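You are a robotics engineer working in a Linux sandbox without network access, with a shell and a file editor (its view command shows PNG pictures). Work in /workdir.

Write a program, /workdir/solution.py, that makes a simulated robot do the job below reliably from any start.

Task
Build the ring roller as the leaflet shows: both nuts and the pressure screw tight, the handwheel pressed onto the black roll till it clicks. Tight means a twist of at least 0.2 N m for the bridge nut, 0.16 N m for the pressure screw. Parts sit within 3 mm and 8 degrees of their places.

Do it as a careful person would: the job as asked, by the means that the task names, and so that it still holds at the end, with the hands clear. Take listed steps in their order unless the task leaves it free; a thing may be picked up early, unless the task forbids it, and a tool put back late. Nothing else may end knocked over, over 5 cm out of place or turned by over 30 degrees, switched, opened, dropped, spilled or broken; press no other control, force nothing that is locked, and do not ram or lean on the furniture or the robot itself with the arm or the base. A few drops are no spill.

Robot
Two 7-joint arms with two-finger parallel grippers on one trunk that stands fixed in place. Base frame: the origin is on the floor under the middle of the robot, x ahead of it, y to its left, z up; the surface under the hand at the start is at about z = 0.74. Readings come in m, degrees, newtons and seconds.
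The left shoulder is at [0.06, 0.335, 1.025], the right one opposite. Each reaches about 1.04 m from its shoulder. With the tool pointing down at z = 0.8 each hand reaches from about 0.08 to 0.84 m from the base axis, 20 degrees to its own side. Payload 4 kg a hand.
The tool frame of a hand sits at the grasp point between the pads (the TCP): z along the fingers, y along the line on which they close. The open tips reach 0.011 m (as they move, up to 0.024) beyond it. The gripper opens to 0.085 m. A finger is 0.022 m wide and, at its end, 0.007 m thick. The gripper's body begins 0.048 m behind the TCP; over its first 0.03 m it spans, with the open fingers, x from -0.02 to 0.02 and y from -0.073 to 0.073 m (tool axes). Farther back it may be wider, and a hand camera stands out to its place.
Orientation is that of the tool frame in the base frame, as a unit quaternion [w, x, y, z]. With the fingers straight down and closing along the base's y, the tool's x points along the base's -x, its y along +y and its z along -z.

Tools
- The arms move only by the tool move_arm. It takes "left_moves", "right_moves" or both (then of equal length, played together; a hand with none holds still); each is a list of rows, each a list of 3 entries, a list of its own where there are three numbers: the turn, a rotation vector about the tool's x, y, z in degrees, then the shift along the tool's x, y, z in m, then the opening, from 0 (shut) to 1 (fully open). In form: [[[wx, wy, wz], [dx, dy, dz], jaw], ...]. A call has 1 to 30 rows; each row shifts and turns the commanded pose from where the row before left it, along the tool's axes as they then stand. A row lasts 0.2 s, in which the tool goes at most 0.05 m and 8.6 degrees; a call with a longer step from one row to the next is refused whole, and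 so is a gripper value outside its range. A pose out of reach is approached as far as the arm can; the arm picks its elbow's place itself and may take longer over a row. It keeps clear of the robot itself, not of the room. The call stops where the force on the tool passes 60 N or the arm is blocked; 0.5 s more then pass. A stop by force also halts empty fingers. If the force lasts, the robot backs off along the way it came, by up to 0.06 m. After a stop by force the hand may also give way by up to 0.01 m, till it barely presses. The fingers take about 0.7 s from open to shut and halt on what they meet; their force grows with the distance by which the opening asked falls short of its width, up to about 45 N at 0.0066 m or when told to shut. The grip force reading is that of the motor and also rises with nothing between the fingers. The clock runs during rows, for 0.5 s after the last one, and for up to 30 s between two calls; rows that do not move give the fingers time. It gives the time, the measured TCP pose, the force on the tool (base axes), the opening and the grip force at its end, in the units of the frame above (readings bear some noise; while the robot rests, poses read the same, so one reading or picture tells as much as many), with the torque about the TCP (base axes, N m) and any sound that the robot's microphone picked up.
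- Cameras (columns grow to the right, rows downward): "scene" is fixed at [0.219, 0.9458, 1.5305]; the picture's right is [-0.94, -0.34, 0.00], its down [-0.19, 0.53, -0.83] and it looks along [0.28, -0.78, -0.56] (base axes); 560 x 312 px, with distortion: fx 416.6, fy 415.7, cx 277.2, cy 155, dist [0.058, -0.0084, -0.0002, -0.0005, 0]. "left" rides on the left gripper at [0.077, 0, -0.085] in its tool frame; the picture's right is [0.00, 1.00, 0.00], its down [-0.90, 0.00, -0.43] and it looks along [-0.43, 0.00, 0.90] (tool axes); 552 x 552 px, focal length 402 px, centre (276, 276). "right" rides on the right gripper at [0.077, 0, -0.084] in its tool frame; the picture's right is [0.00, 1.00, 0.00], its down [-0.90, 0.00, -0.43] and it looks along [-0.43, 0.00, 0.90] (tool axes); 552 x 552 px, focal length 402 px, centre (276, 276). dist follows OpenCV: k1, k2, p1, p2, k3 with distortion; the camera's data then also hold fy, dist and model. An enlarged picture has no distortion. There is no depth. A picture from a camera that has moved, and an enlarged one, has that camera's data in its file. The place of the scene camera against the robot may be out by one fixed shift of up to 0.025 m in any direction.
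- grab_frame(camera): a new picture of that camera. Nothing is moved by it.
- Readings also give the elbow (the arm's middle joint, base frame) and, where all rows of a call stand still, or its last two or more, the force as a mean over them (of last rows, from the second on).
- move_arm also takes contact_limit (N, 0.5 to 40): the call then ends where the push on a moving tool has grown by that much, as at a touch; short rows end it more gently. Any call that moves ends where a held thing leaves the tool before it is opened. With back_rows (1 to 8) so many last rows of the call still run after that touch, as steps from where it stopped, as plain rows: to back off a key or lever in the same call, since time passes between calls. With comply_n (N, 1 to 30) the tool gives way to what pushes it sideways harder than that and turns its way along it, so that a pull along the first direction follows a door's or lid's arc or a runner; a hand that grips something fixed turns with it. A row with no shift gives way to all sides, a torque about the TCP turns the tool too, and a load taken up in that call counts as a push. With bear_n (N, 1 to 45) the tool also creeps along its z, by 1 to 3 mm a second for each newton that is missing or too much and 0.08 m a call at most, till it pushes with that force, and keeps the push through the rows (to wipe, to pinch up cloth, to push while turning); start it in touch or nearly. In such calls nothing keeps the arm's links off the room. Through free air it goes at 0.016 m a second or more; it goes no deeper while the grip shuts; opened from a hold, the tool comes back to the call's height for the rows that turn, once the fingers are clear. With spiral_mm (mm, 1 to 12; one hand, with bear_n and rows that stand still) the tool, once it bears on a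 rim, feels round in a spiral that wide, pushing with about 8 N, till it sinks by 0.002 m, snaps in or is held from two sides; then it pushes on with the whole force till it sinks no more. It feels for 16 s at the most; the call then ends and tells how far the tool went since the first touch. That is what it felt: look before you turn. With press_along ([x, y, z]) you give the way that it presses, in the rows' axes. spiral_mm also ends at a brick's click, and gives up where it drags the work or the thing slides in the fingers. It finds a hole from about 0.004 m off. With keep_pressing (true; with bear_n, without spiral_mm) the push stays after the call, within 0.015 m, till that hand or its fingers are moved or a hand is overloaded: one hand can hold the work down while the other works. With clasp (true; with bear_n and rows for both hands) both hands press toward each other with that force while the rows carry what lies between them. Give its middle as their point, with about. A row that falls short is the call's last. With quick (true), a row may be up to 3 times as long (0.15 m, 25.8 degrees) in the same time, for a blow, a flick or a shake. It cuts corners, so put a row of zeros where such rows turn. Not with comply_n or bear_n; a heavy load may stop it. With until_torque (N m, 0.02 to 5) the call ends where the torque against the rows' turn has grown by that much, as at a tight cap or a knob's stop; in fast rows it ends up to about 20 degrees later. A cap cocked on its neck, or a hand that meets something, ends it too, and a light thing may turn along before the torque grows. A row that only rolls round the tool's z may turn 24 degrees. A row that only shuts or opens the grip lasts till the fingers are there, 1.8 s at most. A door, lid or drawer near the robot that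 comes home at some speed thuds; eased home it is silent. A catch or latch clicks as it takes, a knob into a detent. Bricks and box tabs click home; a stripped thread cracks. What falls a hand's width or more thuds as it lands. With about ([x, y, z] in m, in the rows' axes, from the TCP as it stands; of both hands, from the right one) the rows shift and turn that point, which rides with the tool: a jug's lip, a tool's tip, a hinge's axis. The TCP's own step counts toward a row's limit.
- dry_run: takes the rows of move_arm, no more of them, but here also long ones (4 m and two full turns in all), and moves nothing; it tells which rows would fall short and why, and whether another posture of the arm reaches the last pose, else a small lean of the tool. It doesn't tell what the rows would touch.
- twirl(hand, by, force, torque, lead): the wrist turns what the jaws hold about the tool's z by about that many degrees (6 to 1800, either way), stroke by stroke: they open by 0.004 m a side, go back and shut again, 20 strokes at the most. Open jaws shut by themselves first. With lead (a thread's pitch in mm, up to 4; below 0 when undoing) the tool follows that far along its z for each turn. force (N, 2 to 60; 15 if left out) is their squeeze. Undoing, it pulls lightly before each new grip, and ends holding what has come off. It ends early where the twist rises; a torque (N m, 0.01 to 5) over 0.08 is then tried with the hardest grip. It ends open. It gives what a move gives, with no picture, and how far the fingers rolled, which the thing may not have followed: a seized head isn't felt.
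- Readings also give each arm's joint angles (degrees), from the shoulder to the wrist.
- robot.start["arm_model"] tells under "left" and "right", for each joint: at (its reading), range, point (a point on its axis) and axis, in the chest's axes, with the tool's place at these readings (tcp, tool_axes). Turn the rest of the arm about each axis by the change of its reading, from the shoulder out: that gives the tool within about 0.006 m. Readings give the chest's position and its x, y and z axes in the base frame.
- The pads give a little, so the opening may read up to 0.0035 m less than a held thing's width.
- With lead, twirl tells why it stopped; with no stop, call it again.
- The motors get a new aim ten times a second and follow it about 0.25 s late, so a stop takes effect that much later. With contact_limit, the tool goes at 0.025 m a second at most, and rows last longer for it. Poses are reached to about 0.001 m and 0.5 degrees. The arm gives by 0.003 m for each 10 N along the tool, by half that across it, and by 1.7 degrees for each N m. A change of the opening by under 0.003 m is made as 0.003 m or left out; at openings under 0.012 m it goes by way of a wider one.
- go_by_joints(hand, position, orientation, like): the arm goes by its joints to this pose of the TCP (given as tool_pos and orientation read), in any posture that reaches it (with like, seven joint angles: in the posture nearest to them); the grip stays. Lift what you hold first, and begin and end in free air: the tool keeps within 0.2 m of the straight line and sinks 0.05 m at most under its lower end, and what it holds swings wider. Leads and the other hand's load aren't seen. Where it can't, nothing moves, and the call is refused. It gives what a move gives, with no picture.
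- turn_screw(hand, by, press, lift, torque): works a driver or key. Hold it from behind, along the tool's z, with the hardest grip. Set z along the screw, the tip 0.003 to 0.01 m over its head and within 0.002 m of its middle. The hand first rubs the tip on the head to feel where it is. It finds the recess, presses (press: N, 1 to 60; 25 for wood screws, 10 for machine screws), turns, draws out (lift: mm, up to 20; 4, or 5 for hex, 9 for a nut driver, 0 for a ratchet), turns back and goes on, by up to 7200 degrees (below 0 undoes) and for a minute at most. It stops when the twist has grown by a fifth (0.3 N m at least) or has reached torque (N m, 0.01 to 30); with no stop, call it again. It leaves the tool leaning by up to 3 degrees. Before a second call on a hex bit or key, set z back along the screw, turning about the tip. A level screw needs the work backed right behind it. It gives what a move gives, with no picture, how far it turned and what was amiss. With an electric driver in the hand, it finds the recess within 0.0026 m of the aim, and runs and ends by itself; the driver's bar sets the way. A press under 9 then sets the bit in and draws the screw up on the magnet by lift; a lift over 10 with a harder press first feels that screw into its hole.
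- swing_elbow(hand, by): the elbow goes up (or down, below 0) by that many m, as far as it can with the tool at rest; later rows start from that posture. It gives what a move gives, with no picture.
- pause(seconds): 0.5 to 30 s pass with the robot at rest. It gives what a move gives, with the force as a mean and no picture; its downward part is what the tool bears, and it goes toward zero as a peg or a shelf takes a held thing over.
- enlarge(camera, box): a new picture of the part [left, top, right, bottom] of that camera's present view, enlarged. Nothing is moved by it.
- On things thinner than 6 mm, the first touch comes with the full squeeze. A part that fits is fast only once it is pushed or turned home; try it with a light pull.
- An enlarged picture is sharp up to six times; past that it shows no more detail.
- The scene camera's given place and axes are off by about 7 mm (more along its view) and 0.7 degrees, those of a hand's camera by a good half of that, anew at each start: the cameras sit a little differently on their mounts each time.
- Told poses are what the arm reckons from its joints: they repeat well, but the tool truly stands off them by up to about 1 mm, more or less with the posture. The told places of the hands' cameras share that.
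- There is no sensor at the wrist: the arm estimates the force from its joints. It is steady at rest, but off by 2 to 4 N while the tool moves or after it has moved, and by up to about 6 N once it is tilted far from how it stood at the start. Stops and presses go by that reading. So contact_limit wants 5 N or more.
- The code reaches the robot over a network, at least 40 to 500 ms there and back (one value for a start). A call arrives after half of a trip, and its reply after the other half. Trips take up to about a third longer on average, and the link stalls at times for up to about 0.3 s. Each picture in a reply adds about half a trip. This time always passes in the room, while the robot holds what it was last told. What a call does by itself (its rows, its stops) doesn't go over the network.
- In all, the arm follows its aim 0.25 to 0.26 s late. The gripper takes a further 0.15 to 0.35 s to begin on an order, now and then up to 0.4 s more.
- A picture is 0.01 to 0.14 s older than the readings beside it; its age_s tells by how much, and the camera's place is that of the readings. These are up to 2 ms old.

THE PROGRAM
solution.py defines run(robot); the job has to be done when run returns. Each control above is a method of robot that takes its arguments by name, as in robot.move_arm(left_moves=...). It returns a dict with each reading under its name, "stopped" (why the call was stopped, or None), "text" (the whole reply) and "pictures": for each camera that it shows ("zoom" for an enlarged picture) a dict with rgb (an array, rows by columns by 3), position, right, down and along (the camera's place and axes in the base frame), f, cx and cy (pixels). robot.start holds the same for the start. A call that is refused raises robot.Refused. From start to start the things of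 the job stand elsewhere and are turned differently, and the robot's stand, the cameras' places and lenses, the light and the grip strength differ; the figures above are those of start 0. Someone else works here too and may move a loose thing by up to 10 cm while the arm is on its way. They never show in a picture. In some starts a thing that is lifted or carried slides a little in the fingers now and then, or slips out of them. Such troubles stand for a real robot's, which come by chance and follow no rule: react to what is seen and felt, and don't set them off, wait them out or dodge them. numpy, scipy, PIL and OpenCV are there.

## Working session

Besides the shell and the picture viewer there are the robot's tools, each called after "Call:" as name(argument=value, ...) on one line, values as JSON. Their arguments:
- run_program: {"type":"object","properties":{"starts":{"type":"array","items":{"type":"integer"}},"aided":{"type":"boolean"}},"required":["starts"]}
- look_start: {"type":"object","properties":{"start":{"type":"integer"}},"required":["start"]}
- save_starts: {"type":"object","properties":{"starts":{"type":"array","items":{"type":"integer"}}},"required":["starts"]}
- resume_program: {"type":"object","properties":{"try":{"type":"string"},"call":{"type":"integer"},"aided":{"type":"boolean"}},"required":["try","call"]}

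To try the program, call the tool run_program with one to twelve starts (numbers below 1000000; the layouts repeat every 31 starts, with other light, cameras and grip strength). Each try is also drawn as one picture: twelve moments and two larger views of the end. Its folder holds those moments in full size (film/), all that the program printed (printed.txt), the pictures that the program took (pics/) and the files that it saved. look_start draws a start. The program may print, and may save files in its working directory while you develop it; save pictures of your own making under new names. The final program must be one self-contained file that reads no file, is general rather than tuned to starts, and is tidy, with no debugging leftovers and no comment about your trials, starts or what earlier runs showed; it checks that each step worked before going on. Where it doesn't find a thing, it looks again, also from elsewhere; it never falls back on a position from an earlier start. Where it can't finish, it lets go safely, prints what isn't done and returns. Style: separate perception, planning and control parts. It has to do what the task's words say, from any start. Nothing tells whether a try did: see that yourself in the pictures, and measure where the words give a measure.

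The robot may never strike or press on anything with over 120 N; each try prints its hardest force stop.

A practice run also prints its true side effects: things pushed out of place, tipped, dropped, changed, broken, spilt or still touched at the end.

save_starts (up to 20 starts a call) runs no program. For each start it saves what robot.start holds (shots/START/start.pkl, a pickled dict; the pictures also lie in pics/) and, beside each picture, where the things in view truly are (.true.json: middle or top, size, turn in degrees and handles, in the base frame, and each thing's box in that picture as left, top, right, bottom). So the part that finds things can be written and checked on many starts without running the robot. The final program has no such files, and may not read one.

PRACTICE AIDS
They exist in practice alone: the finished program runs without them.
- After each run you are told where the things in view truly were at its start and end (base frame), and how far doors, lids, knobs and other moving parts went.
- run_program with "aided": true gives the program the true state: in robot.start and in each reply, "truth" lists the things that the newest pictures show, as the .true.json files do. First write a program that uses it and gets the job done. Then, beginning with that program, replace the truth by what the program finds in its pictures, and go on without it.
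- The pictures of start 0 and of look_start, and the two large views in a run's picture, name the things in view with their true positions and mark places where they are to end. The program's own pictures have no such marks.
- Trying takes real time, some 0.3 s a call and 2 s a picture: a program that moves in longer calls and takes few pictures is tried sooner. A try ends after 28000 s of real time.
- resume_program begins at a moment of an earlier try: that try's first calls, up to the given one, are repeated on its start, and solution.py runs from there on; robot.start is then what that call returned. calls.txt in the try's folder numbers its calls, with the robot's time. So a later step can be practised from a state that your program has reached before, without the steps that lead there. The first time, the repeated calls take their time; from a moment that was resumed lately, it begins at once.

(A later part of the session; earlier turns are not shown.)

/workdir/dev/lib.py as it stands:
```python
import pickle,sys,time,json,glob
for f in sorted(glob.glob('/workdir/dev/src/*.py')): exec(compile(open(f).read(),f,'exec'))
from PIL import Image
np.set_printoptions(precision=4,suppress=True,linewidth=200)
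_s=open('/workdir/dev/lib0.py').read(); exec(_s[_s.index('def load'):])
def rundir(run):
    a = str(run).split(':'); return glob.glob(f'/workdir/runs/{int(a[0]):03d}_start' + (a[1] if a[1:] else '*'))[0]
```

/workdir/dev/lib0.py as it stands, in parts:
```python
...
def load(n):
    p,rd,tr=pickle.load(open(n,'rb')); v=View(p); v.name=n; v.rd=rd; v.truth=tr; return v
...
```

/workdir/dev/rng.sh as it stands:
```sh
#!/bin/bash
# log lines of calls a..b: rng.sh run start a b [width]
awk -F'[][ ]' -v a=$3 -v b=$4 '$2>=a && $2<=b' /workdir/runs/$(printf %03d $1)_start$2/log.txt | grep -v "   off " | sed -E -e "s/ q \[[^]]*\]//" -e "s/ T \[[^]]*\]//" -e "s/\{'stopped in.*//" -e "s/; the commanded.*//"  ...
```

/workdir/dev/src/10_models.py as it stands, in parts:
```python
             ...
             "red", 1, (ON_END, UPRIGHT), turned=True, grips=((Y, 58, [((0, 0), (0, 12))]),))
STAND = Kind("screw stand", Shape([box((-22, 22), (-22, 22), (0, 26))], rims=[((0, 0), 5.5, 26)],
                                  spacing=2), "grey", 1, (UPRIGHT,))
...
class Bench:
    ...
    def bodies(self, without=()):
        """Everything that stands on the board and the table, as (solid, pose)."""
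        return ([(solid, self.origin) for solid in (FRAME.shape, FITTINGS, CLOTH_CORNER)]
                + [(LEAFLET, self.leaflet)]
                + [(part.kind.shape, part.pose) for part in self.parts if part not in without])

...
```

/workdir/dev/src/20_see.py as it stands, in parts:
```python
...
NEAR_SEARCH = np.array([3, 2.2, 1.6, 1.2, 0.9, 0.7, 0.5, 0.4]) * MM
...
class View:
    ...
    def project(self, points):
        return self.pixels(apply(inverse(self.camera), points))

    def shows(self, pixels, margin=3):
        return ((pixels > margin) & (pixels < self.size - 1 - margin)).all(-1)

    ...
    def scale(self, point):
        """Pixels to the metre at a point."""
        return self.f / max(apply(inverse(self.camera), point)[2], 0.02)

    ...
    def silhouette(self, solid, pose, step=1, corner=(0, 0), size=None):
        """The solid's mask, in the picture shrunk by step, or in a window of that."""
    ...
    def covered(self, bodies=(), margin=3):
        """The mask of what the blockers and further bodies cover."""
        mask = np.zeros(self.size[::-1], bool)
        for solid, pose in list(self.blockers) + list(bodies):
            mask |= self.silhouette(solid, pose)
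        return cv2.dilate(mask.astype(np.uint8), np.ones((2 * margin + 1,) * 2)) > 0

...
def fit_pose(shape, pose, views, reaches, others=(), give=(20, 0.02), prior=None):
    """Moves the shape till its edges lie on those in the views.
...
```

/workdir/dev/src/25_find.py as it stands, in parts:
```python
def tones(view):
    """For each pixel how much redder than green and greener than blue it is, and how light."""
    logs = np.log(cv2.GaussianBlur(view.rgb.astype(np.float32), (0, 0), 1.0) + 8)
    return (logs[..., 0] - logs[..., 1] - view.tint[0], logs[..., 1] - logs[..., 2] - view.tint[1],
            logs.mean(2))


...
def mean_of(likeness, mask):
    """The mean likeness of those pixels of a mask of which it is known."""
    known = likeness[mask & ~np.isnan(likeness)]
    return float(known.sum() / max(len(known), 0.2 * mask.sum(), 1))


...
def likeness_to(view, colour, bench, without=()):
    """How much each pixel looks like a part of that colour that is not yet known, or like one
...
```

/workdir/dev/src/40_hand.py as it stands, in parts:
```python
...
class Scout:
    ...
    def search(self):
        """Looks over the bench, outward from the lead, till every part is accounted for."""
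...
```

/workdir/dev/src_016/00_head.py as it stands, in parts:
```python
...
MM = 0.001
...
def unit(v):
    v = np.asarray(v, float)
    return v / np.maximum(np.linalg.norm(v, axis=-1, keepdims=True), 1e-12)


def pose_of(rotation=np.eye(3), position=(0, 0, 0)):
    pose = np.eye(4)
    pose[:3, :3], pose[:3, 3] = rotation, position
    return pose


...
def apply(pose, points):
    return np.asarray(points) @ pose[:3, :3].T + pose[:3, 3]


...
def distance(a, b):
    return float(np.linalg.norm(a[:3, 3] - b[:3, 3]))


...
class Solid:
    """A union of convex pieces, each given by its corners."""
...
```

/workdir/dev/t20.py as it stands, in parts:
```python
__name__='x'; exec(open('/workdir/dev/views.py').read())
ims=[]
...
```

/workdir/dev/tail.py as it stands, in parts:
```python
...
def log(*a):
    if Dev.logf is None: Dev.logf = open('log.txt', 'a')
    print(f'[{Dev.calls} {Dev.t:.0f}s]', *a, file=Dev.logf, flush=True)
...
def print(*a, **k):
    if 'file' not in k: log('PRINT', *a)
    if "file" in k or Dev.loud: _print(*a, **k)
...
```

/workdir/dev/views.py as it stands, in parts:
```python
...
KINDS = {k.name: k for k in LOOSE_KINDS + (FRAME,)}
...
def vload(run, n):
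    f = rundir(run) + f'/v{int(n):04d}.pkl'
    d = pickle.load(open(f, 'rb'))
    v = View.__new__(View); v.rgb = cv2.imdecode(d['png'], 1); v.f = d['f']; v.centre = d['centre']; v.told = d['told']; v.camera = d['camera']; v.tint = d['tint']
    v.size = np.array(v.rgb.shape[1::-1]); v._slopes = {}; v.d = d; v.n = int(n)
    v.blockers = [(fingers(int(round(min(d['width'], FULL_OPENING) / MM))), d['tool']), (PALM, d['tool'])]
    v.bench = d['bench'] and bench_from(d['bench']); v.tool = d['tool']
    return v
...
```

View /workdir/dev/m1.png

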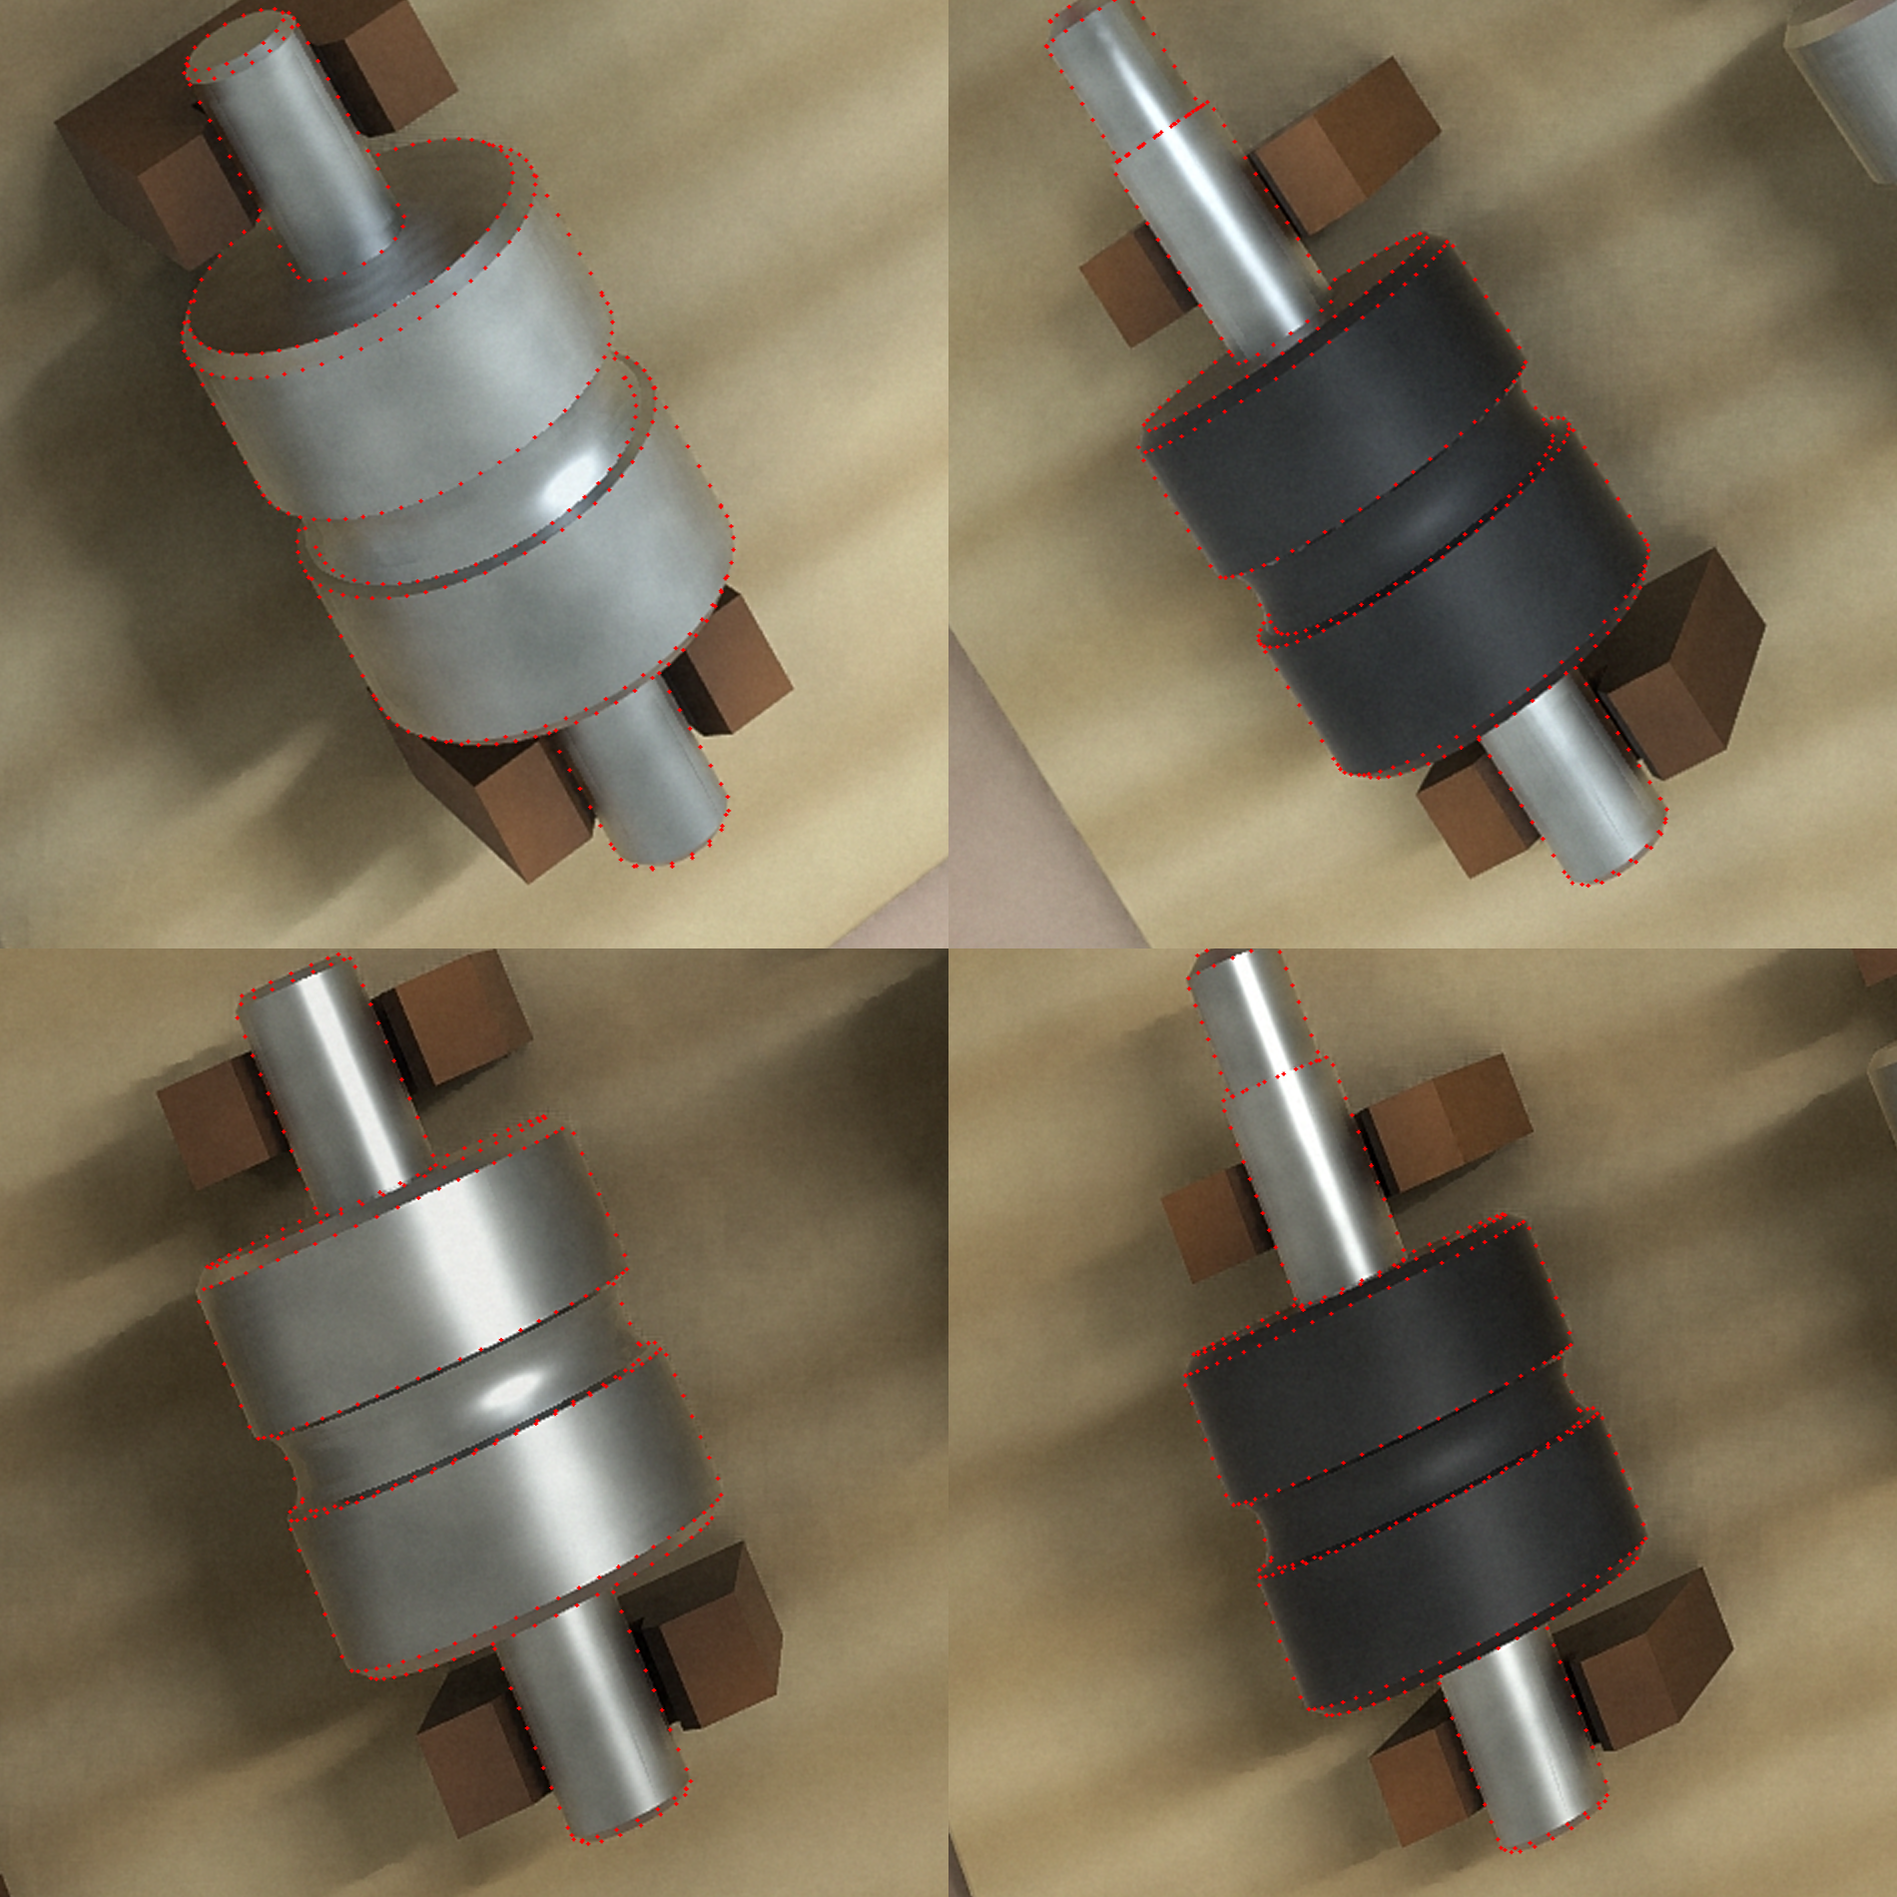

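```bash
cd /workdir && ls runs | cut -c1-3 | uniq -c | tr '\n' ' '; cat > dev/t21.py <<'E'
__name__='x'; exec(open('/workdir/dev/views.py').read())
import re, collections
def vec(s): return np.array(s.split(), float)
D=[]
for f in sorted(glob.glob('/workdir/runs/01[2-7]_start*/log.txt')):
    run=re.sub(r'.*/0(\d+)_start(\d+)/.*', r'\1:\2', f)
    for l in open(f):
        m=re.search(r'recognise v(\d+) ([\d.]+) ([a-z ]+) \[(.*?)\] z\[(.*?)\] x\[(.*?)\] \| truth ([a-z ]+) d\[(.*?)\]', l)
        if m: D.append(dict(run=run,n=int(m[1]),merit=float(m[2]),kind=m[3],p=vec(m[4]),z=vec(m[5]),x=vec(m[6]),truth=m[7],d=np.linalg.norm(vec(m[8]))))
pickle.dump(D,open('/workdir/dev/recs.pkl','wb'))
for k in KINDS:
    R=[d for d in D if d['kind']==k]
    ok=lambda d: d['d']<12 and d['truth'].split()[-1]==k.split()[-1] or k=='screw stand' and np.linalg.norm(d['p'][:2]-(195,-95))<8
    t=sorted(d['merit'] for d in R if ok(d)); fa=sorted(((d['merit'],d['run'],d['n']) for d in R if not ok(d)),reverse=True)
    if t: print(k,len(t),'true low',t[:6],'med',np.median(t),'| false',len(fa),fa[:9])
E
python3 dev/t21.py
```

```text
      1 003       1 004       1 005       1 006       1 007       1 008       1 009       1 010       1 011       1 012       1 013       4 014       3 015       4 016      12 017 bearing block 157 true low [0.62, 0.62, 0.63, 0.66, 0.67, 0.7] med 0.82 | false 13 [(0.41, '15:19', 78), (0.29, '15:2', 493), (0.27, '15:2', 2059), (0.25, '16:2', 31), (0.24, '15:2', 14), (0.23, '15:2', 1810), (0.23, '15:2', 1795), (0.23, '15:2', 1194), (0.21, '15:2', 1603)]
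bridge nut 109 true low [0.22, 0.24, 0.26, 0.26, 0.26, 0.27] med 0.65 | false 11 [(0.2, '15:2', 1565), (0.19, '15:2', 2097), (0.19, '15:2', 1803), (0.18, '15:2', 1560), (0.17, '17:18', 28), (0.17, '15:2', 1734), (0.15, '17:18', 54), (0.12, '15:2', 821), (0.12, '15:19', 149)]
yoke 38 true low [0.27, 0.28, 0.43, 0.45, 0.57, 0.62] med 0.735 | false 11 [(0.28, '15:2', 2033), (0.24, '15:2', 1936), (0.23, '15:2', 1880), (0.21, '15:2', 1830), (0.21, '15:2', 1638), (0.19, '15:2', 1980), (0.19, '15:2', 1913), (0.19, '15:2', 1708), (0.19, '15:2', 1540)]
bridge plate 28 true low [0.48, 0.53, 0.73, 0.73, 0.76, 0.78] med 0.815 | false 0 []
handwheel 23 true low [0.67, 0.68, 0.71, 0.71, 0.71, 0.72] med 0.76 | false 0 []
idler roll 118 true low [0.19, 0.21, 0.34, 0.36, 0.37, 0.39] med 0.46 | false 4 [(0.25, '17:24', 176), (0.05, '15:2', 988), (0.05, '15:2', 755), (0.01, '17:14', 157)]
drive roll 54 true low [0.37, 0.37, 0.37, 0.39, 0.39, 0.4] med 0.55 | false 9 [(0.17, '15:2', 657), (0.17, '15:2', 143), (0.09, '17:16', 43), (0.06, '15:2', 276), (0.05, '17:14', 231), (0.04, '15:2', 790), (0.03, '17:14', 234), (0.01, '17:14', 64), (0.0, '14:6', 33)]
pressure screw 40 true low [0.25, 0.36, 0.37, 0.37, 0.38, 0.4] med 0.5 | false 51 [(0.37, '15:19', 418), (0.34, '15:19', 234), (0.32, '15:19', 231), (0.27, '15:19', 399), (0.26, '15:19', 382), (0.25, '17:14', 103), (0.25, '17:14', 39), (0.25, '15:19', 411), (0.24, '15:19', 303)]
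screw stand 23 true low [0.65, 0.68, 0.7, 0.72, 0.72, 0.73] med 0.79 | false 139 [(0.8, '17:17', 76), (0.52, '17:24', 92), (0.52, '17:14', 78), (0.51, '15:2', 1364), (0.49, '15:2', 1209), (0.46, '15:19', 40), (0.45, '15:2', 1915), (0.44, '15:19', 394), (0.43, '17:14', 63)]
```

```bash
cd /workdir && python3 - <<'E'
import pickle,numpy as np
D=pickle.load(open('dev/recs.pkl','rb'))
for k in ('bridge nut','yoke','idler roll','pressure screw'):
    R=sorted([(d['merit'],d['run'],d['n']) for d in D if d['kind']==k and d['d']<12 and int(d['run'][:2])>=16])[:10]
    print(k,R)
print([d for d in D if d['run']=='17:17' and d['kind']=='screw stand'])
E
for s in 3 6 9 11 14 16 17 18 20 24 27 28; do echo -n "$s: "; grep "CHECKPOINT survey" runs/017_start$s/log.txt; done
```

```text
bridge nut [(0.39, '17:14', 94), (0.39, '17:14', 191), (0.4, '17:14', 98), (0.41, '17:14', 123), (0.42, '17:14', 188), (0.43, '17:14', 181), (0.43, '17:14', 185), (0.44, '17:14', 50), (0.53, '17:6', 49), (0.57, '17:9', 240)]
yoke [(0.43, '16:0', 32), (0.45, '17:20', 56), (0.57, '17:14', 377), (0.66, '16:2', 64), (0.66, '17:9', 176), (0.69, '16:19', 33), (0.71, '17:14', 29), (0.73, '17:27', 34), (0.74, '17:3', 52), (0.75, '16:17', 58)]
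idler roll [(0.19, '17:27', 127), (0.21, '17:6', 152), (0.34, '17:14', 101), (0.36, '17:14', 145), (0.37, '17:14', 137), (0.39, '17:14', 131), (0.4, '17:14', 140), (0.4, '17:14', 150), (0.4, '17:24', 133), (0.41, '17:11', 117)]
pressure screw [(0.38, '17:17', 293), (0.4, '17:6', 40), (0.41, '17:18', 56), (0.42, '17:14', 44), (0.43, '17:11', 47), (0.44, '16:2', 44), (0.47, '17:24', 44), (0.48, '16:2', 240), (0.48, '17:18', 299), (0.49, '16:19', 41)]
[{'run': '17:17', 'n': 76, 'merit': 0.8, 'kind': 'screw stand', 'p': array([-114.3 ,  213.58,   24.53]), 'z': array([-0.01, -0.65, -0.76]), 'x': array([ 0.02,  0.76, -0.65]), 'truth': 'bearing block', 'd': np.float64(139.69130287888362)}]
3: [56 132s] CHECKPOINT survey calls 56 real 289
6: [65 124s] CHECKPOINT survey calls 65 real 273
9: [52 129s] CHECKPOINT survey calls 52 real 287
11: [59 132s] CHECKPOINT survey calls 59 real 254
14: [234 478s] CHECKPOINT survey calls 234 real 936
16: [74 147s] CHECKPOINT survey calls 74 real 326
17: [76 140s] CHECKPOINT survey calls 76 real 319
18: [56 101s] CHECKPOINT survey calls 56 real 253
20: [67 144s] CHECKPOINT survey calls 67 real 287
24: [209 412s] CHECKPOINT survey calls 209 real 942
27: [77 154s] CHECKPOINT survey calls 77 real 300
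28: [53 114s] CHECKPOINT survey calls 53 real 256
```

```bash
cd /workdir && python3 dev/views.py p 17:17 76 293 17:27 127 17:14 94 50 38 101 44 17:20 56 17:24 92 17:6 40 17:18 56; grep -E "recognise|find_leaf" runs/017_start17/log.txt | head -30 | sed -E 's/ +/ /g' | cut -c1-150;  dev/rng.sh 17 27 125 135
```

```text
[23 61s] find_leaflet v23 0.97 [ 13.94 203.92 -10.01] z[-0. 0. 1.] x[ 1. -0.02 0. ] (0.4s)
[26 63s] recognise v26 0.75 yoke [ -62.77 -185.19 -4.45] z[-0.09 -0.13 0.99] x[ 0.82 -0.57 0. ] | truth pressure yoke d[-0.93 -0.44 -0.53] tilt 9/9 (1
[27 63s] recognise v27 0.92 bearing block [-147.78 -9.01 0. ] z[-0. 0. 1.] x[-0.84 -0.54 -0. ] | truth bearing block d[-0.87 -0.67 0.11] tilt 0/0 (0.5
[28 63s] recognise v28 0.78 handwheel [ 373.87 -103.99 28.64] z[ 0. 1. -0.] x[-0. -0. -1.] | truth handwheel d[-0.85 -3.83 -0.25] tilt 90/90 (0.2s)
[29 63s] recognise v29 0.49 idler roll [195.67 59.21 25.69] z[ 0. -1. 0.] x[-0. -0. -1.] | truth idler roll d[-0.87 -0.57 1.8 ] tilt 90/90 (2.0s)
[32 70s] recognise v32 0.77 bridge nut [-353.16 84.52 0. ] z[ 0. -0. 1.] x[0.03 1. 0. ] | truth bridge nut d[-0.46 -1.2 0.11] tilt 0/0 (1.2s)
[33 70s] recognise v33 0.89 bearing block [-219.45 -171.33 0. ] z[-0. 0. 1.] x[-0.71 0.7 -0. ] | truth bearing block d[-0.56 -1.62 0.11] tilt 0/0 (0.9
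[34 70s] recognise v34 0.79 bearing block [-230.98 130.39 0. ] z[-0. 0. 1.] x[-0.42 -0.91 0. ] | truth bearing block d[-0.41 -1.72 0.11] tilt 0/0 (0.8
[35 70s] recognise v35 0.87 bearing block [-168.58 -199.8 -0.5 ] z[-0.41 -0.91 0. ] x[ 0.91 -0.41 0. ] | truth bearing block d[-1.51 -1.63 0.61] tilt 
[36 70s] recognise v36 0.83 bearing block [-288.23 29.3 0. ] z[-0. 0. 1.] x[-1. -0. -0.] | truth bearing block d[-0.41 -1.98 0.11] tilt 0/0 (0.8s)
[37 70s] recognise v37 0.83 bearing block [-242.25 -0.81 0. ] z[-0. -0. 1.] x[-0.81 -0.58 -0. ] | truth bearing block d[ 0.08 -1.97 0.11] tilt 0/0 (0.
[38 70s] recognise v38 0.86 bridge plate [-261.27 -84.97 0. ] z[-0. 0. 1.] x[-1. 0. -0.] | truth bridge plate d[-0.69 -1.86 -0.34] tilt 0/0 (0.3s)
[41 77s] recognise v41 0.59 bridge nut [-329.7 173.23 -10.3 ] z[-0.17 -0.02 0.98] x[0.03 1. 0.02] | truth bridge nut d[ 0.77 -3.69 -0.36] tilt 10/0 (4
[46 86s] recognise v46 0.55 drive roll [355.51 58.99 23.9 ] z[-0. -1. 0.] x[-0. -0. -1.] | truth drive roll d[-0.59 -0.63 0.01] tilt 90/90 (8.0s)
[47 86s] recognise v47 0.42 idler roll [275.58 59.41 25.28] z[-0. 1. -0.] x[-0. -0. -1.] | truth idler roll d[-0.92 -0.42 1.38] tilt 90/90 (3.7s)
[52 98s] recognise v52 0.08 pressure screw [-161.95 200.32 -12.34] z[0.25 0.26 0.93] x[ 0.62 0.69 -0.36] | truth bearing block d[ 79.4 -75.1 4.39] til
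[53 98s] recognise v53 0.03 pressure screw [-46.23 10.04 58.92] z[-0.34 -0.11 -0.93] x[ 0.83 0.44 -0.35] | truth roller frame d[ 4.28 55.04 -30.62] ti
[54 98s] recognise v54 0.00 (4.9s)
[55 98s] recognise v55 0.00 (4.1s)
[63 120s] recognise v63 0.50 pressure screw [422.94 -37.97 0.96] z[0.83 0.55 0.06] x[ 0.04 0.05 -1. ] | truth pressure screw d[-0.57 -1.15 -3.33] tilt
[69 134s] recognise v69 0.00 (2.2s)
[70 134s] recognise v70 0.00 (1.2s)
[74 140s] recognise v74 0.00 (1.2s)
[75 140s] recognise v75 0.00 (0.7s)
[76 140s] recognise v76 0.80 screw stand [-114.3 213.58 24.53] z[-0.01 -0.65 -0.76] x[ 0.02 0.76 -0.65] | truth bearing block d[ 78.31 -115.58 4.74] t
[126 270s] recognise v126 0.42 idler roll [275.23 60.31 24.82] z[ 0. -1. 0.] x[-0. -0. -1.] | truth idler roll d[-0.03 -0.05 0.93] tilt 90/90 (1.0s)
[137 292s] recognise v137 0.44 idler roll [195.3 60.63 24.84] z[-0. 1. -0.] x[-0. -0. -1.] | truth idler roll d[ 0.54 -0.15 0.95] tilt 90/90 (1.0s)
[161 355s] recognise v161 0.66 bearing block [-169.84 -198.9 -0.5 ] z[-0.41 -0.91 0. ] x[ 0.91 -0.41 0. ] | truth bearing block d[-0.66 -0.37 0.61] ti
[183 404s] recognise v183 0.57 drive roll [354.99 59.77 24.26] z[ 0. -1. 0.] x[-0. -0. -1.] | truth drive roll d[ 0.18 -0.09 0.37] tilt 90/90 (0.9s)
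[218 486s] recognise v218 0.66 bridge nut [-331.74 171.75 -10.63] z[-0.13 0.04 0.99] x[ 0.04 1. -0.04] | truth bridge nut d[-0.11 -2.18 -0.62] tilt 8/
[125 283s] move_arm l 24 p [0.3747, 0.5101, 1.0507] F [-1.3, 0.0, -0.7] w 0.0265 
[126 286s] move_arm r 8 p [0.5244, -0.4136, 0.8622] F [-0.4, 0.1, -0.2] w 0.0544 
[127 286s] recognise v127 0.19 idler roll [276.78 58.98 22.43] z[ 0.09 -1. 0. ] x[ 0. -0. -1.] | truth idler roll d[-0.83 -0.85 -1.52] tilt 90/90 (1.2s)
[127 286s] locate v127 0.45 idler roll moved [ 1.02 -0. -1.21] 0.1d | truth idler roll d[0.91 0.37 1.19] tilt 90/90 (1.3s)
[128 291s] move_arm r 8 {'contact_limit': 9} p [0.5253, -0.413, 0.7912] F [-0.7, -0.6, -0.1] w 0.0544 
[129 293s] move_arm r 1 p [0.5251, -0.4128, 0.7912] F [0.0, 1.7, 0.5] w 0.0376 
[130 295s] move_arm r 2 p [0.5258, -0.4127, 0.8162] F [-1.8, -0.6, -4.3] w 0.0376 
[131 298s] move_arm r 15 p [0.4977, -0.0822, 0.8423] F [-2.3, -0.5, -5.0] w 0.0376 
[132 298s] locate_in_hand v132 0.68 tool-d [ 0.26 -0.03 -0.35] [ 0. -0.15 -0.05] (1.3s)
[132 298s] locate_host v132 0.71 frame d [-0.67 0.56 1.14] [ 0.07 0.13 -0.06] (0.2s)
[133 301s] move_arm r 1 p [0.4981, -0.0828, 0.8343] F [-1.3, 0.0, -5.5] w 0.0376 
[134 304s] move_arm r 15 {'contact_limit': 7} p [0.498, -0.0829, 0.808] F [0.0, 1.1, -0.6] w 0.0376 
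[134 304s] insert short 1.6 (23.7s)
[135 306s] move_arm r 4 p [0.4979, -0.0825, 0.8494] F [-1.2, 0.0, -3.4] w 0.0553 
```

View /workdir/dev/m1.png

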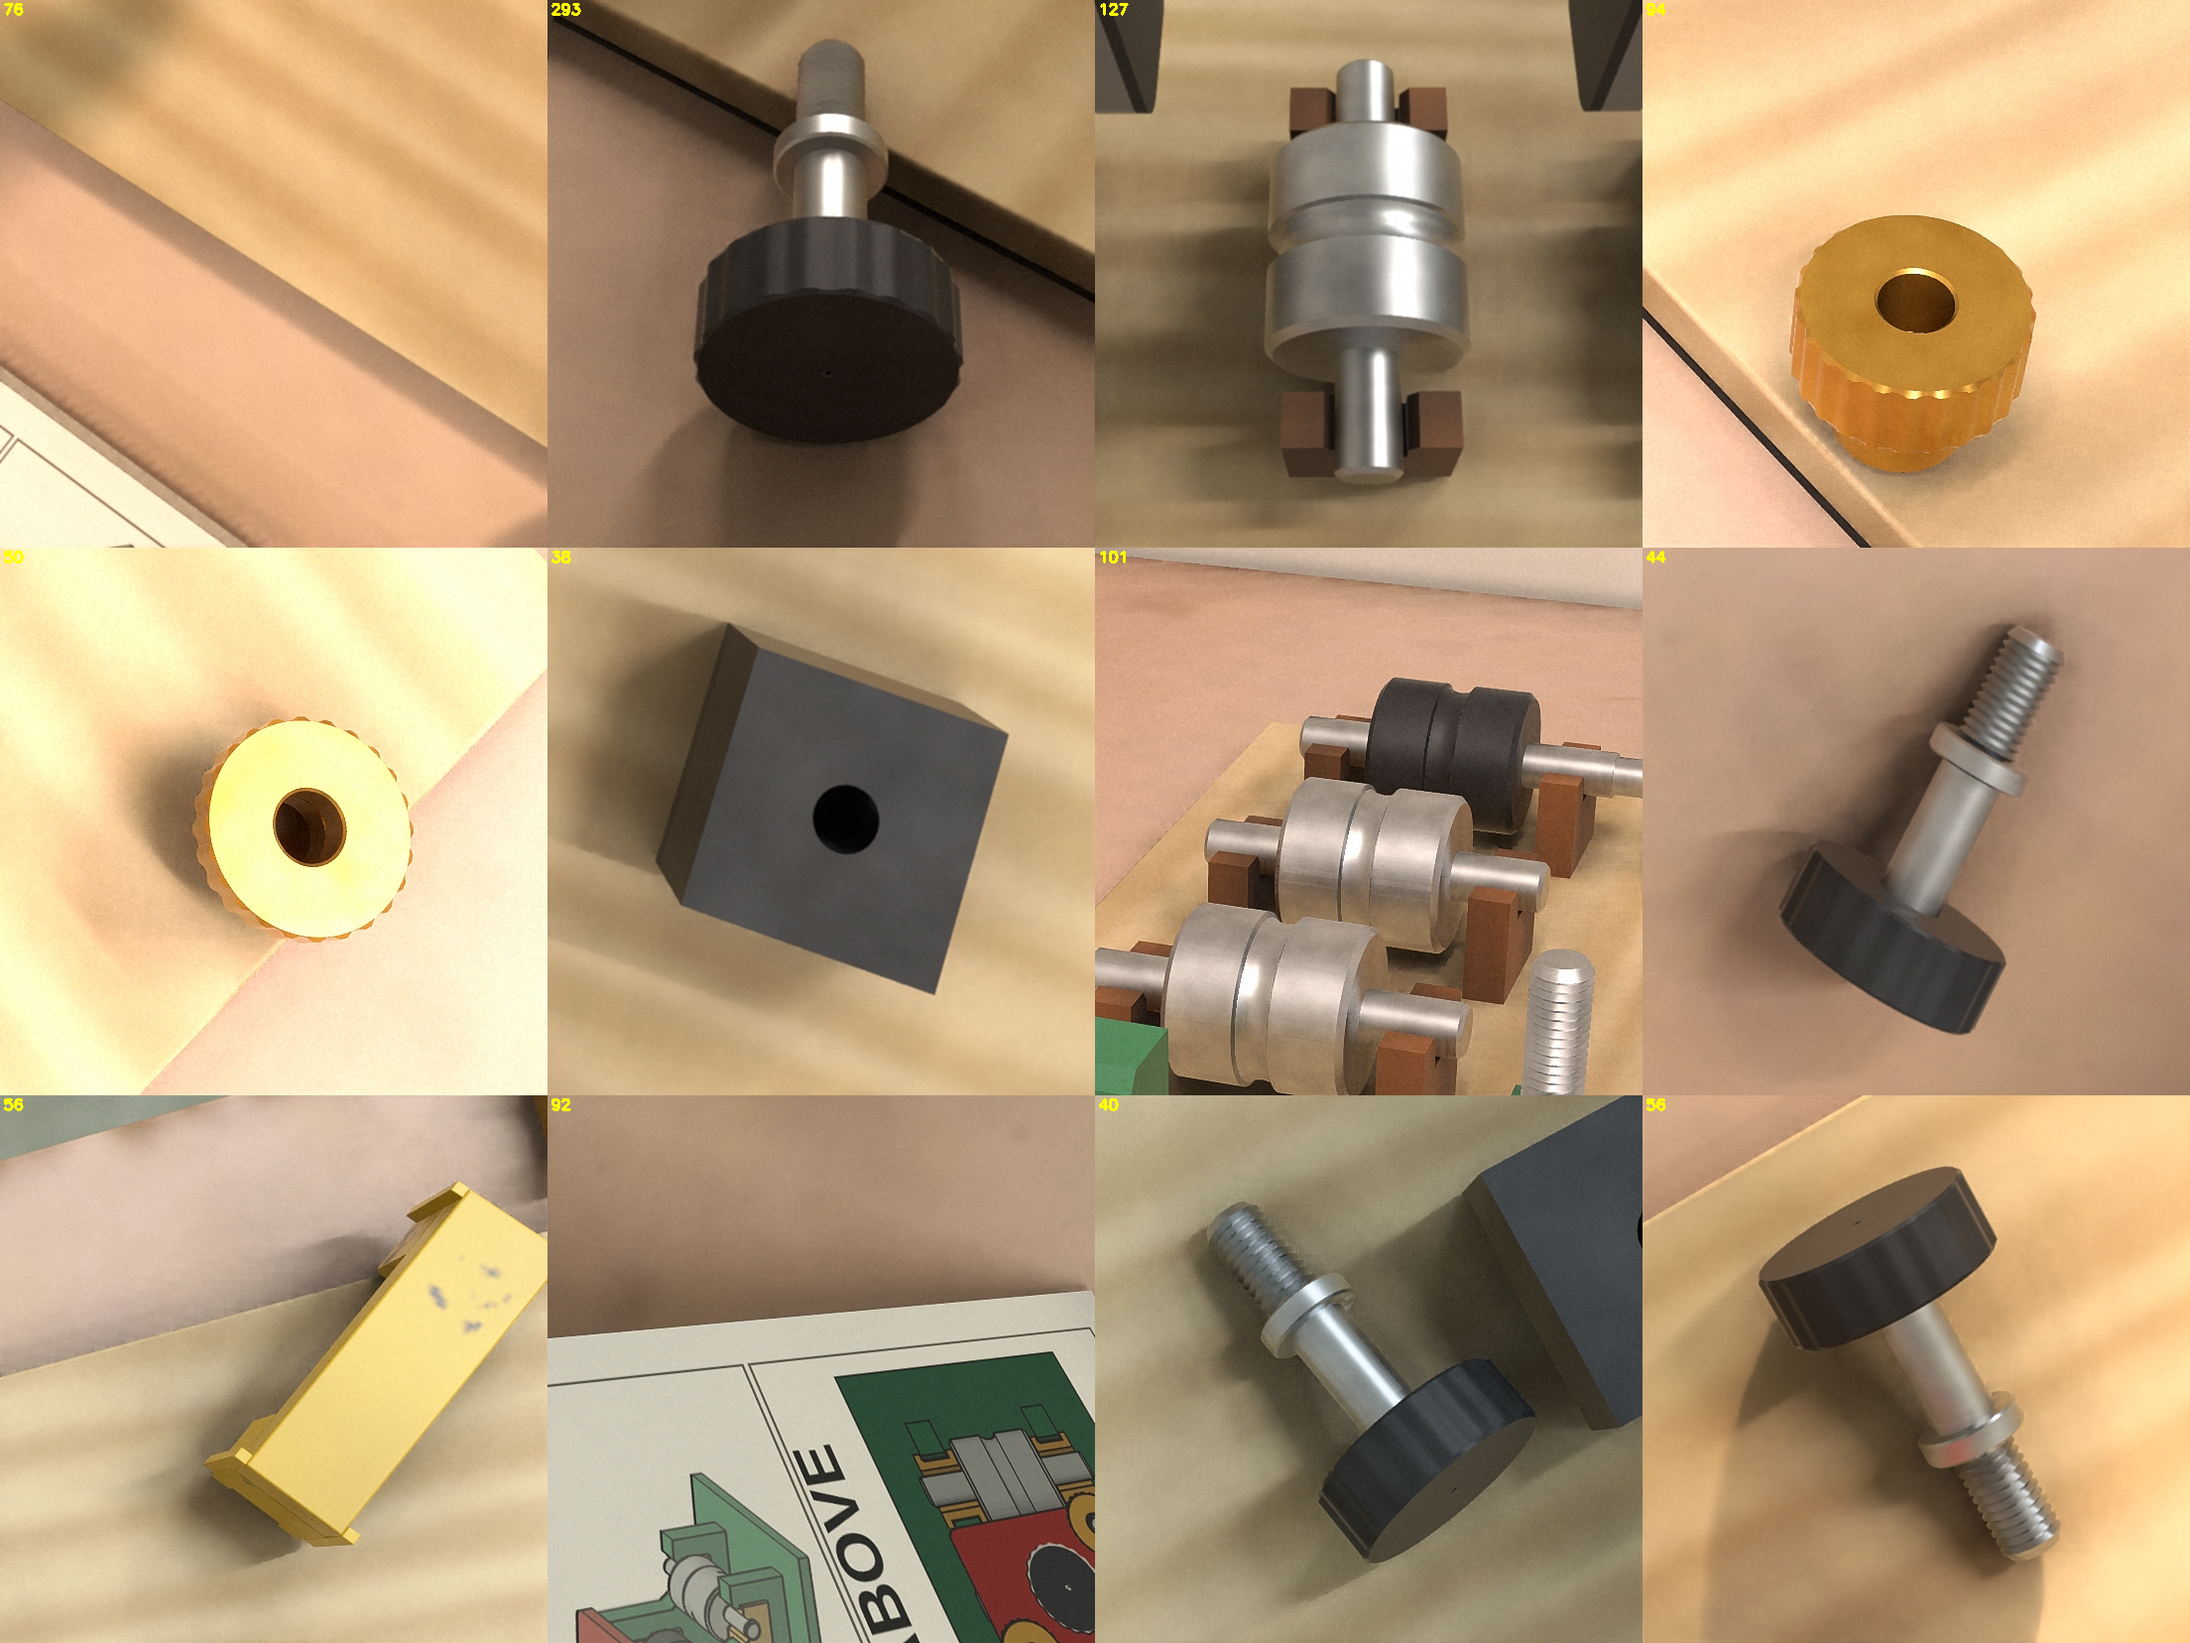

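```bash
cd /workdir && cat > dev/t22.py <<'E'
__name__='x'; exec(open('/workdir/dev/views.py').read())
D=pickle.load(open('/workdir/dev/recs.pkl','rb'))
out=[]
for d in D:
    if d['kind'] not in ('idler roll','drive roll','pressure screw') or d['merit']<0.2 or int(d['run'][:2])<14: continue
    try: v=vload(d['run'],d['n'])
    except Exception as e: continue
    k=KINDS[d['kind']]; b=v.bench
    z=unit(d['z']); x=unit(d['x']-z*(z@d['x'])); pose=b.origin@pose_of(np.array([x,np.cross(z,x),z]).T,d['p']/1000)
    wo=[p for p in b.parts if p.kind.colour=='grey' and distance(p.pose,pose)<0.02]
    others=b.bodies(wo)
    pose,score=fit_pose(k.shape,pose,[v],NEAR_SEARCH[-3:],others)
    L=likeness_to(v,'grey',b,wo); inside=v.silhouette(k.shape,pose)
    w=2*int(2*MM*v.scale(pose[:3,3]))+3; ring=(cv2.dilate(inside.astype(np.uint8),np.ones((w,w)))>0)&~inside
    body=v.silhouette(Solid([p for p in k.shape.pieces if p[:,0].max()>0.012]),pose); free=~v.covered(); light=tones(v)[2]
    shaft=inside&~body&free; body&=free
    c=[np.percentile(light[shaft],q)-np.percentile(light[body],q) if shaft.any() and body.any() else np.nan for q in (50,75,90)]
    out.append((d['truth'] if d['d']<12 else 'false',d['kind'],d['run'],d['n'],d['merit'],score,mean_of(L,inside),mean_of(L,ring),*c,v.shows(v.project(apply(pose,k.shape.corners))).mean()))
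pickle.dump(out,open('/workdir/dev/greys.pkl','wb'))
np.set_printoptions(precision=2)
for t in ('idler roll','drive roll','pressure screw','false'):
    A=np.array([o[4:] for o in out if o[0]==t]); print(t,len(A),'merit score in ring c50 c75 c90 shown'); print(np.nanpercentile(A,[0,5,50,95,100],axis=0))
for o in out:
    if o[0]=='false' or o[0]=='pressure screw' and o[4]<.45: print(o[:4],np.array(o[4:]))
E
python3 dev/t22.py
```

```text
idler roll 116 merit score in ring c50 c75 c90 shown
[[ 0.34  0.57  0.55  0.   -0.09 -0.06 -0.12  0.57]
 [ 0.39  0.61  0.62  0.   -0.03 -0.02 -0.08  0.71]
 [ 0.46  0.67  0.69  0.    0.    0.03 -0.03  1.  ]
 [ 0.53  0.73  0.76  0.02  0.06  0.11  0.09  1.  ]
 [ 0.63  0.8   0.79  0.07  0.07  0.14  0.12  1.  ]]
drive roll 54 merit score in ring c50 c75 c90 shown
[[0.21 0.27 0.76 0.   0.72 0.76 0.74 0.57]
 [0.46 0.55 0.77 0.   0.78 0.79 0.81 0.99]
 [0.55 0.68 0.83 0.01 0.82 0.84 1.05 1.  ]
 [0.6  0.74 0.88 0.04 0.9  0.91 1.15 1.  ]
 [0.6  0.77 0.89 0.1  0.94 0.92 1.18 1.  ]]
pressure screw 40 merit score in ring c50 c75 c90 shown
[[ 0.25  0.6   0.52  0.   -0.44 -0.35 -0.31  1.  ]
 [ 0.37  0.61  0.58  0.   -0.26  0.45  0.41  1.  ]
 [ 0.5   0.69  0.77  0.    0.71  0.76  0.84  1.  ]
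 [ 0.63  0.74  0.96  0.45  0.92  0.92  1.2   1.  ]
 [ 0.73  0.79  0.98  0.55  1.2   1.    1.33  1.  ]]
false 19 merit score in ring c50 c75 c90 shown
[[ 0.2   0.33  0.29  0.06 -0.82 -0.48 -0.43  0.72]
 [ 0.21  0.34  0.3   0.08 -0.77 -0.47 -0.27  0.88]
 [ 0.24  0.46  0.69  0.17 -0.01  0.02  0.02  1.  ]
 [ 0.34  0.68  0.94  0.55  0.7   0.7   0.67  1.  ]
 [ 0.37  0.73  0.97  0.65  1.07  0.9   0.73  1.  ]]
('pressure screw', 'pressure screw', '14:14', 32) [0.42 0.64 0.67 0.   0.76 0.83 0.84 1.  ]
('pressure screw', 'pressure screw', '14:6', 15) [0.25 0.7  0.57 0.07 0.76 0.87 0.96 1.  ]
('pressure screw', 'pressure screw', '14:9', 38) [0.43 0.72 0.68 0.   0.81 0.8  0.9  1.  ]
('false', 'pressure screw', '15:19', 211) [0.21 0.5  0.29 0.06  nan  nan  nan 1.  ]
('false', 'pressure screw', '15:19', 216) [ 0.24  0.39  0.69  0.12 -0.02  0.08  0.3   1.  ]
('false', 'pressure screw', '15:19', 231) [ 0.32  0.61  0.87  0.53 -0.01 -0.02 -0.01  1.  ]
('false', 'pressure screw', '15:19', 234) [ 0.34  0.59  0.85  0.45 -0.14 -0.45 -0.16  1.  ]
('pressure screw', 'pressure screw', '15:19', 247) [ 0.37  0.64  0.97  0.46 -0.25  0.54  0.73  1.  ]
('false', 'pressure screw', '15:19', 249) [0.22 0.51 0.3  0.08  nan  nan  nan 1.  ]
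('false', 'pressure screw', '15:19', 255) [0.23 0.51 0.5  0.09  nan  nan  nan 1.  ]
('pressure screw', 'pressure screw', '15:19', 295) [ 0.37  0.63  0.96  0.45 -0.26  0.56  0.73  1.  ]
('false', 'pressure screw', '15:19', 297) [0.2  0.73 0.3  0.13  nan  nan  nan 1.  ]
('false', 'pressure screw', '15:19', 303) [ 0.24  0.39  0.68  0.11 -0.01  0.11  0.32  1.  ]
('pressure screw', 'pressure screw', '15:19', 338) [ 0.36  0.63  0.95  0.45 -0.25  0.56  0.74  1.  ]
('false', 'pressure screw', '15:19', 340) [0.22 0.67 0.32 0.11  nan  nan  nan 1.  ]
('false', 'pressure screw', '15:19', 343) [0.23 0.39 0.64 0.09 0.01 0.11 0.32 1.  ]
('false', 'pressure screw', '15:19', 382) [0.26 0.36 0.85 0.17  nan  nan  nan 1.  ]
('false', 'pressure screw', '15:19', 399) [0.27 0.39 0.82 0.22 0.45 0.57 0.73 1.  ]
('false', 'pressure screw', '15:19', 411) [0.25 0.36 0.8  0.22 0.34 0.34 0.05 1.  ]
('false', 'pressure screw', '15:19', 418) [0.37 0.58 0.97 0.54 0.04 0.02 0.02 1.  ]
('false', 'pressure screw', '15:19', 418) [ 0.21  0.33  0.57  0.39 -0.82 -0.47 -0.05  1.  ]
('pressure screw', 'pressure screw', '16:2', 44) [0.44 0.61 0.71 0.   0.69 0.77 0.61 1.  ]
('pressure screw', 'pressure screw', '17:11', 47) [0.43 0.62 0.71 0.01 0.76 0.85 0.71 1.  ]
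('false', 'pressure screw', '17:14', 39) [0.25 0.34 0.75 0.11 1.07 0.9  0.64 0.9 ]
('pressure screw', 'pressure screw', '17:14', 44) [0.42 0.6  0.67 0.   0.71 0.76 0.72 1.  ]
('false', 'pressure screw', '17:14', 103) [ 0.25  0.37  0.73  0.24 -0.06 -0.23 -0.13  1.  ]
('false', 'pressure screw', '17:16', 71) [ 0.21  0.56  0.66  0.5  -0.74 -0.48 -0.43  1.  ]
('pressure screw', 'pressure screw', '17:17', 293) [0.38 0.75 0.52 0.02 1.2  0.83 1.23 1.  ]
('pressure screw', 'pressure screw', '17:18', 56) [0.41 0.7  0.59 0.   0.61 0.53 0.6  1.  ]
('false', 'idler roll', '17:24', 176) [ 0.25  0.46  0.94  0.65 -0.38  0.    0.    0.72]
('pressure screw', 'pressure screw', '17:6', 40) [0.4  0.63 0.63 0.01 0.65 0.7  0.89 1.  ]
```

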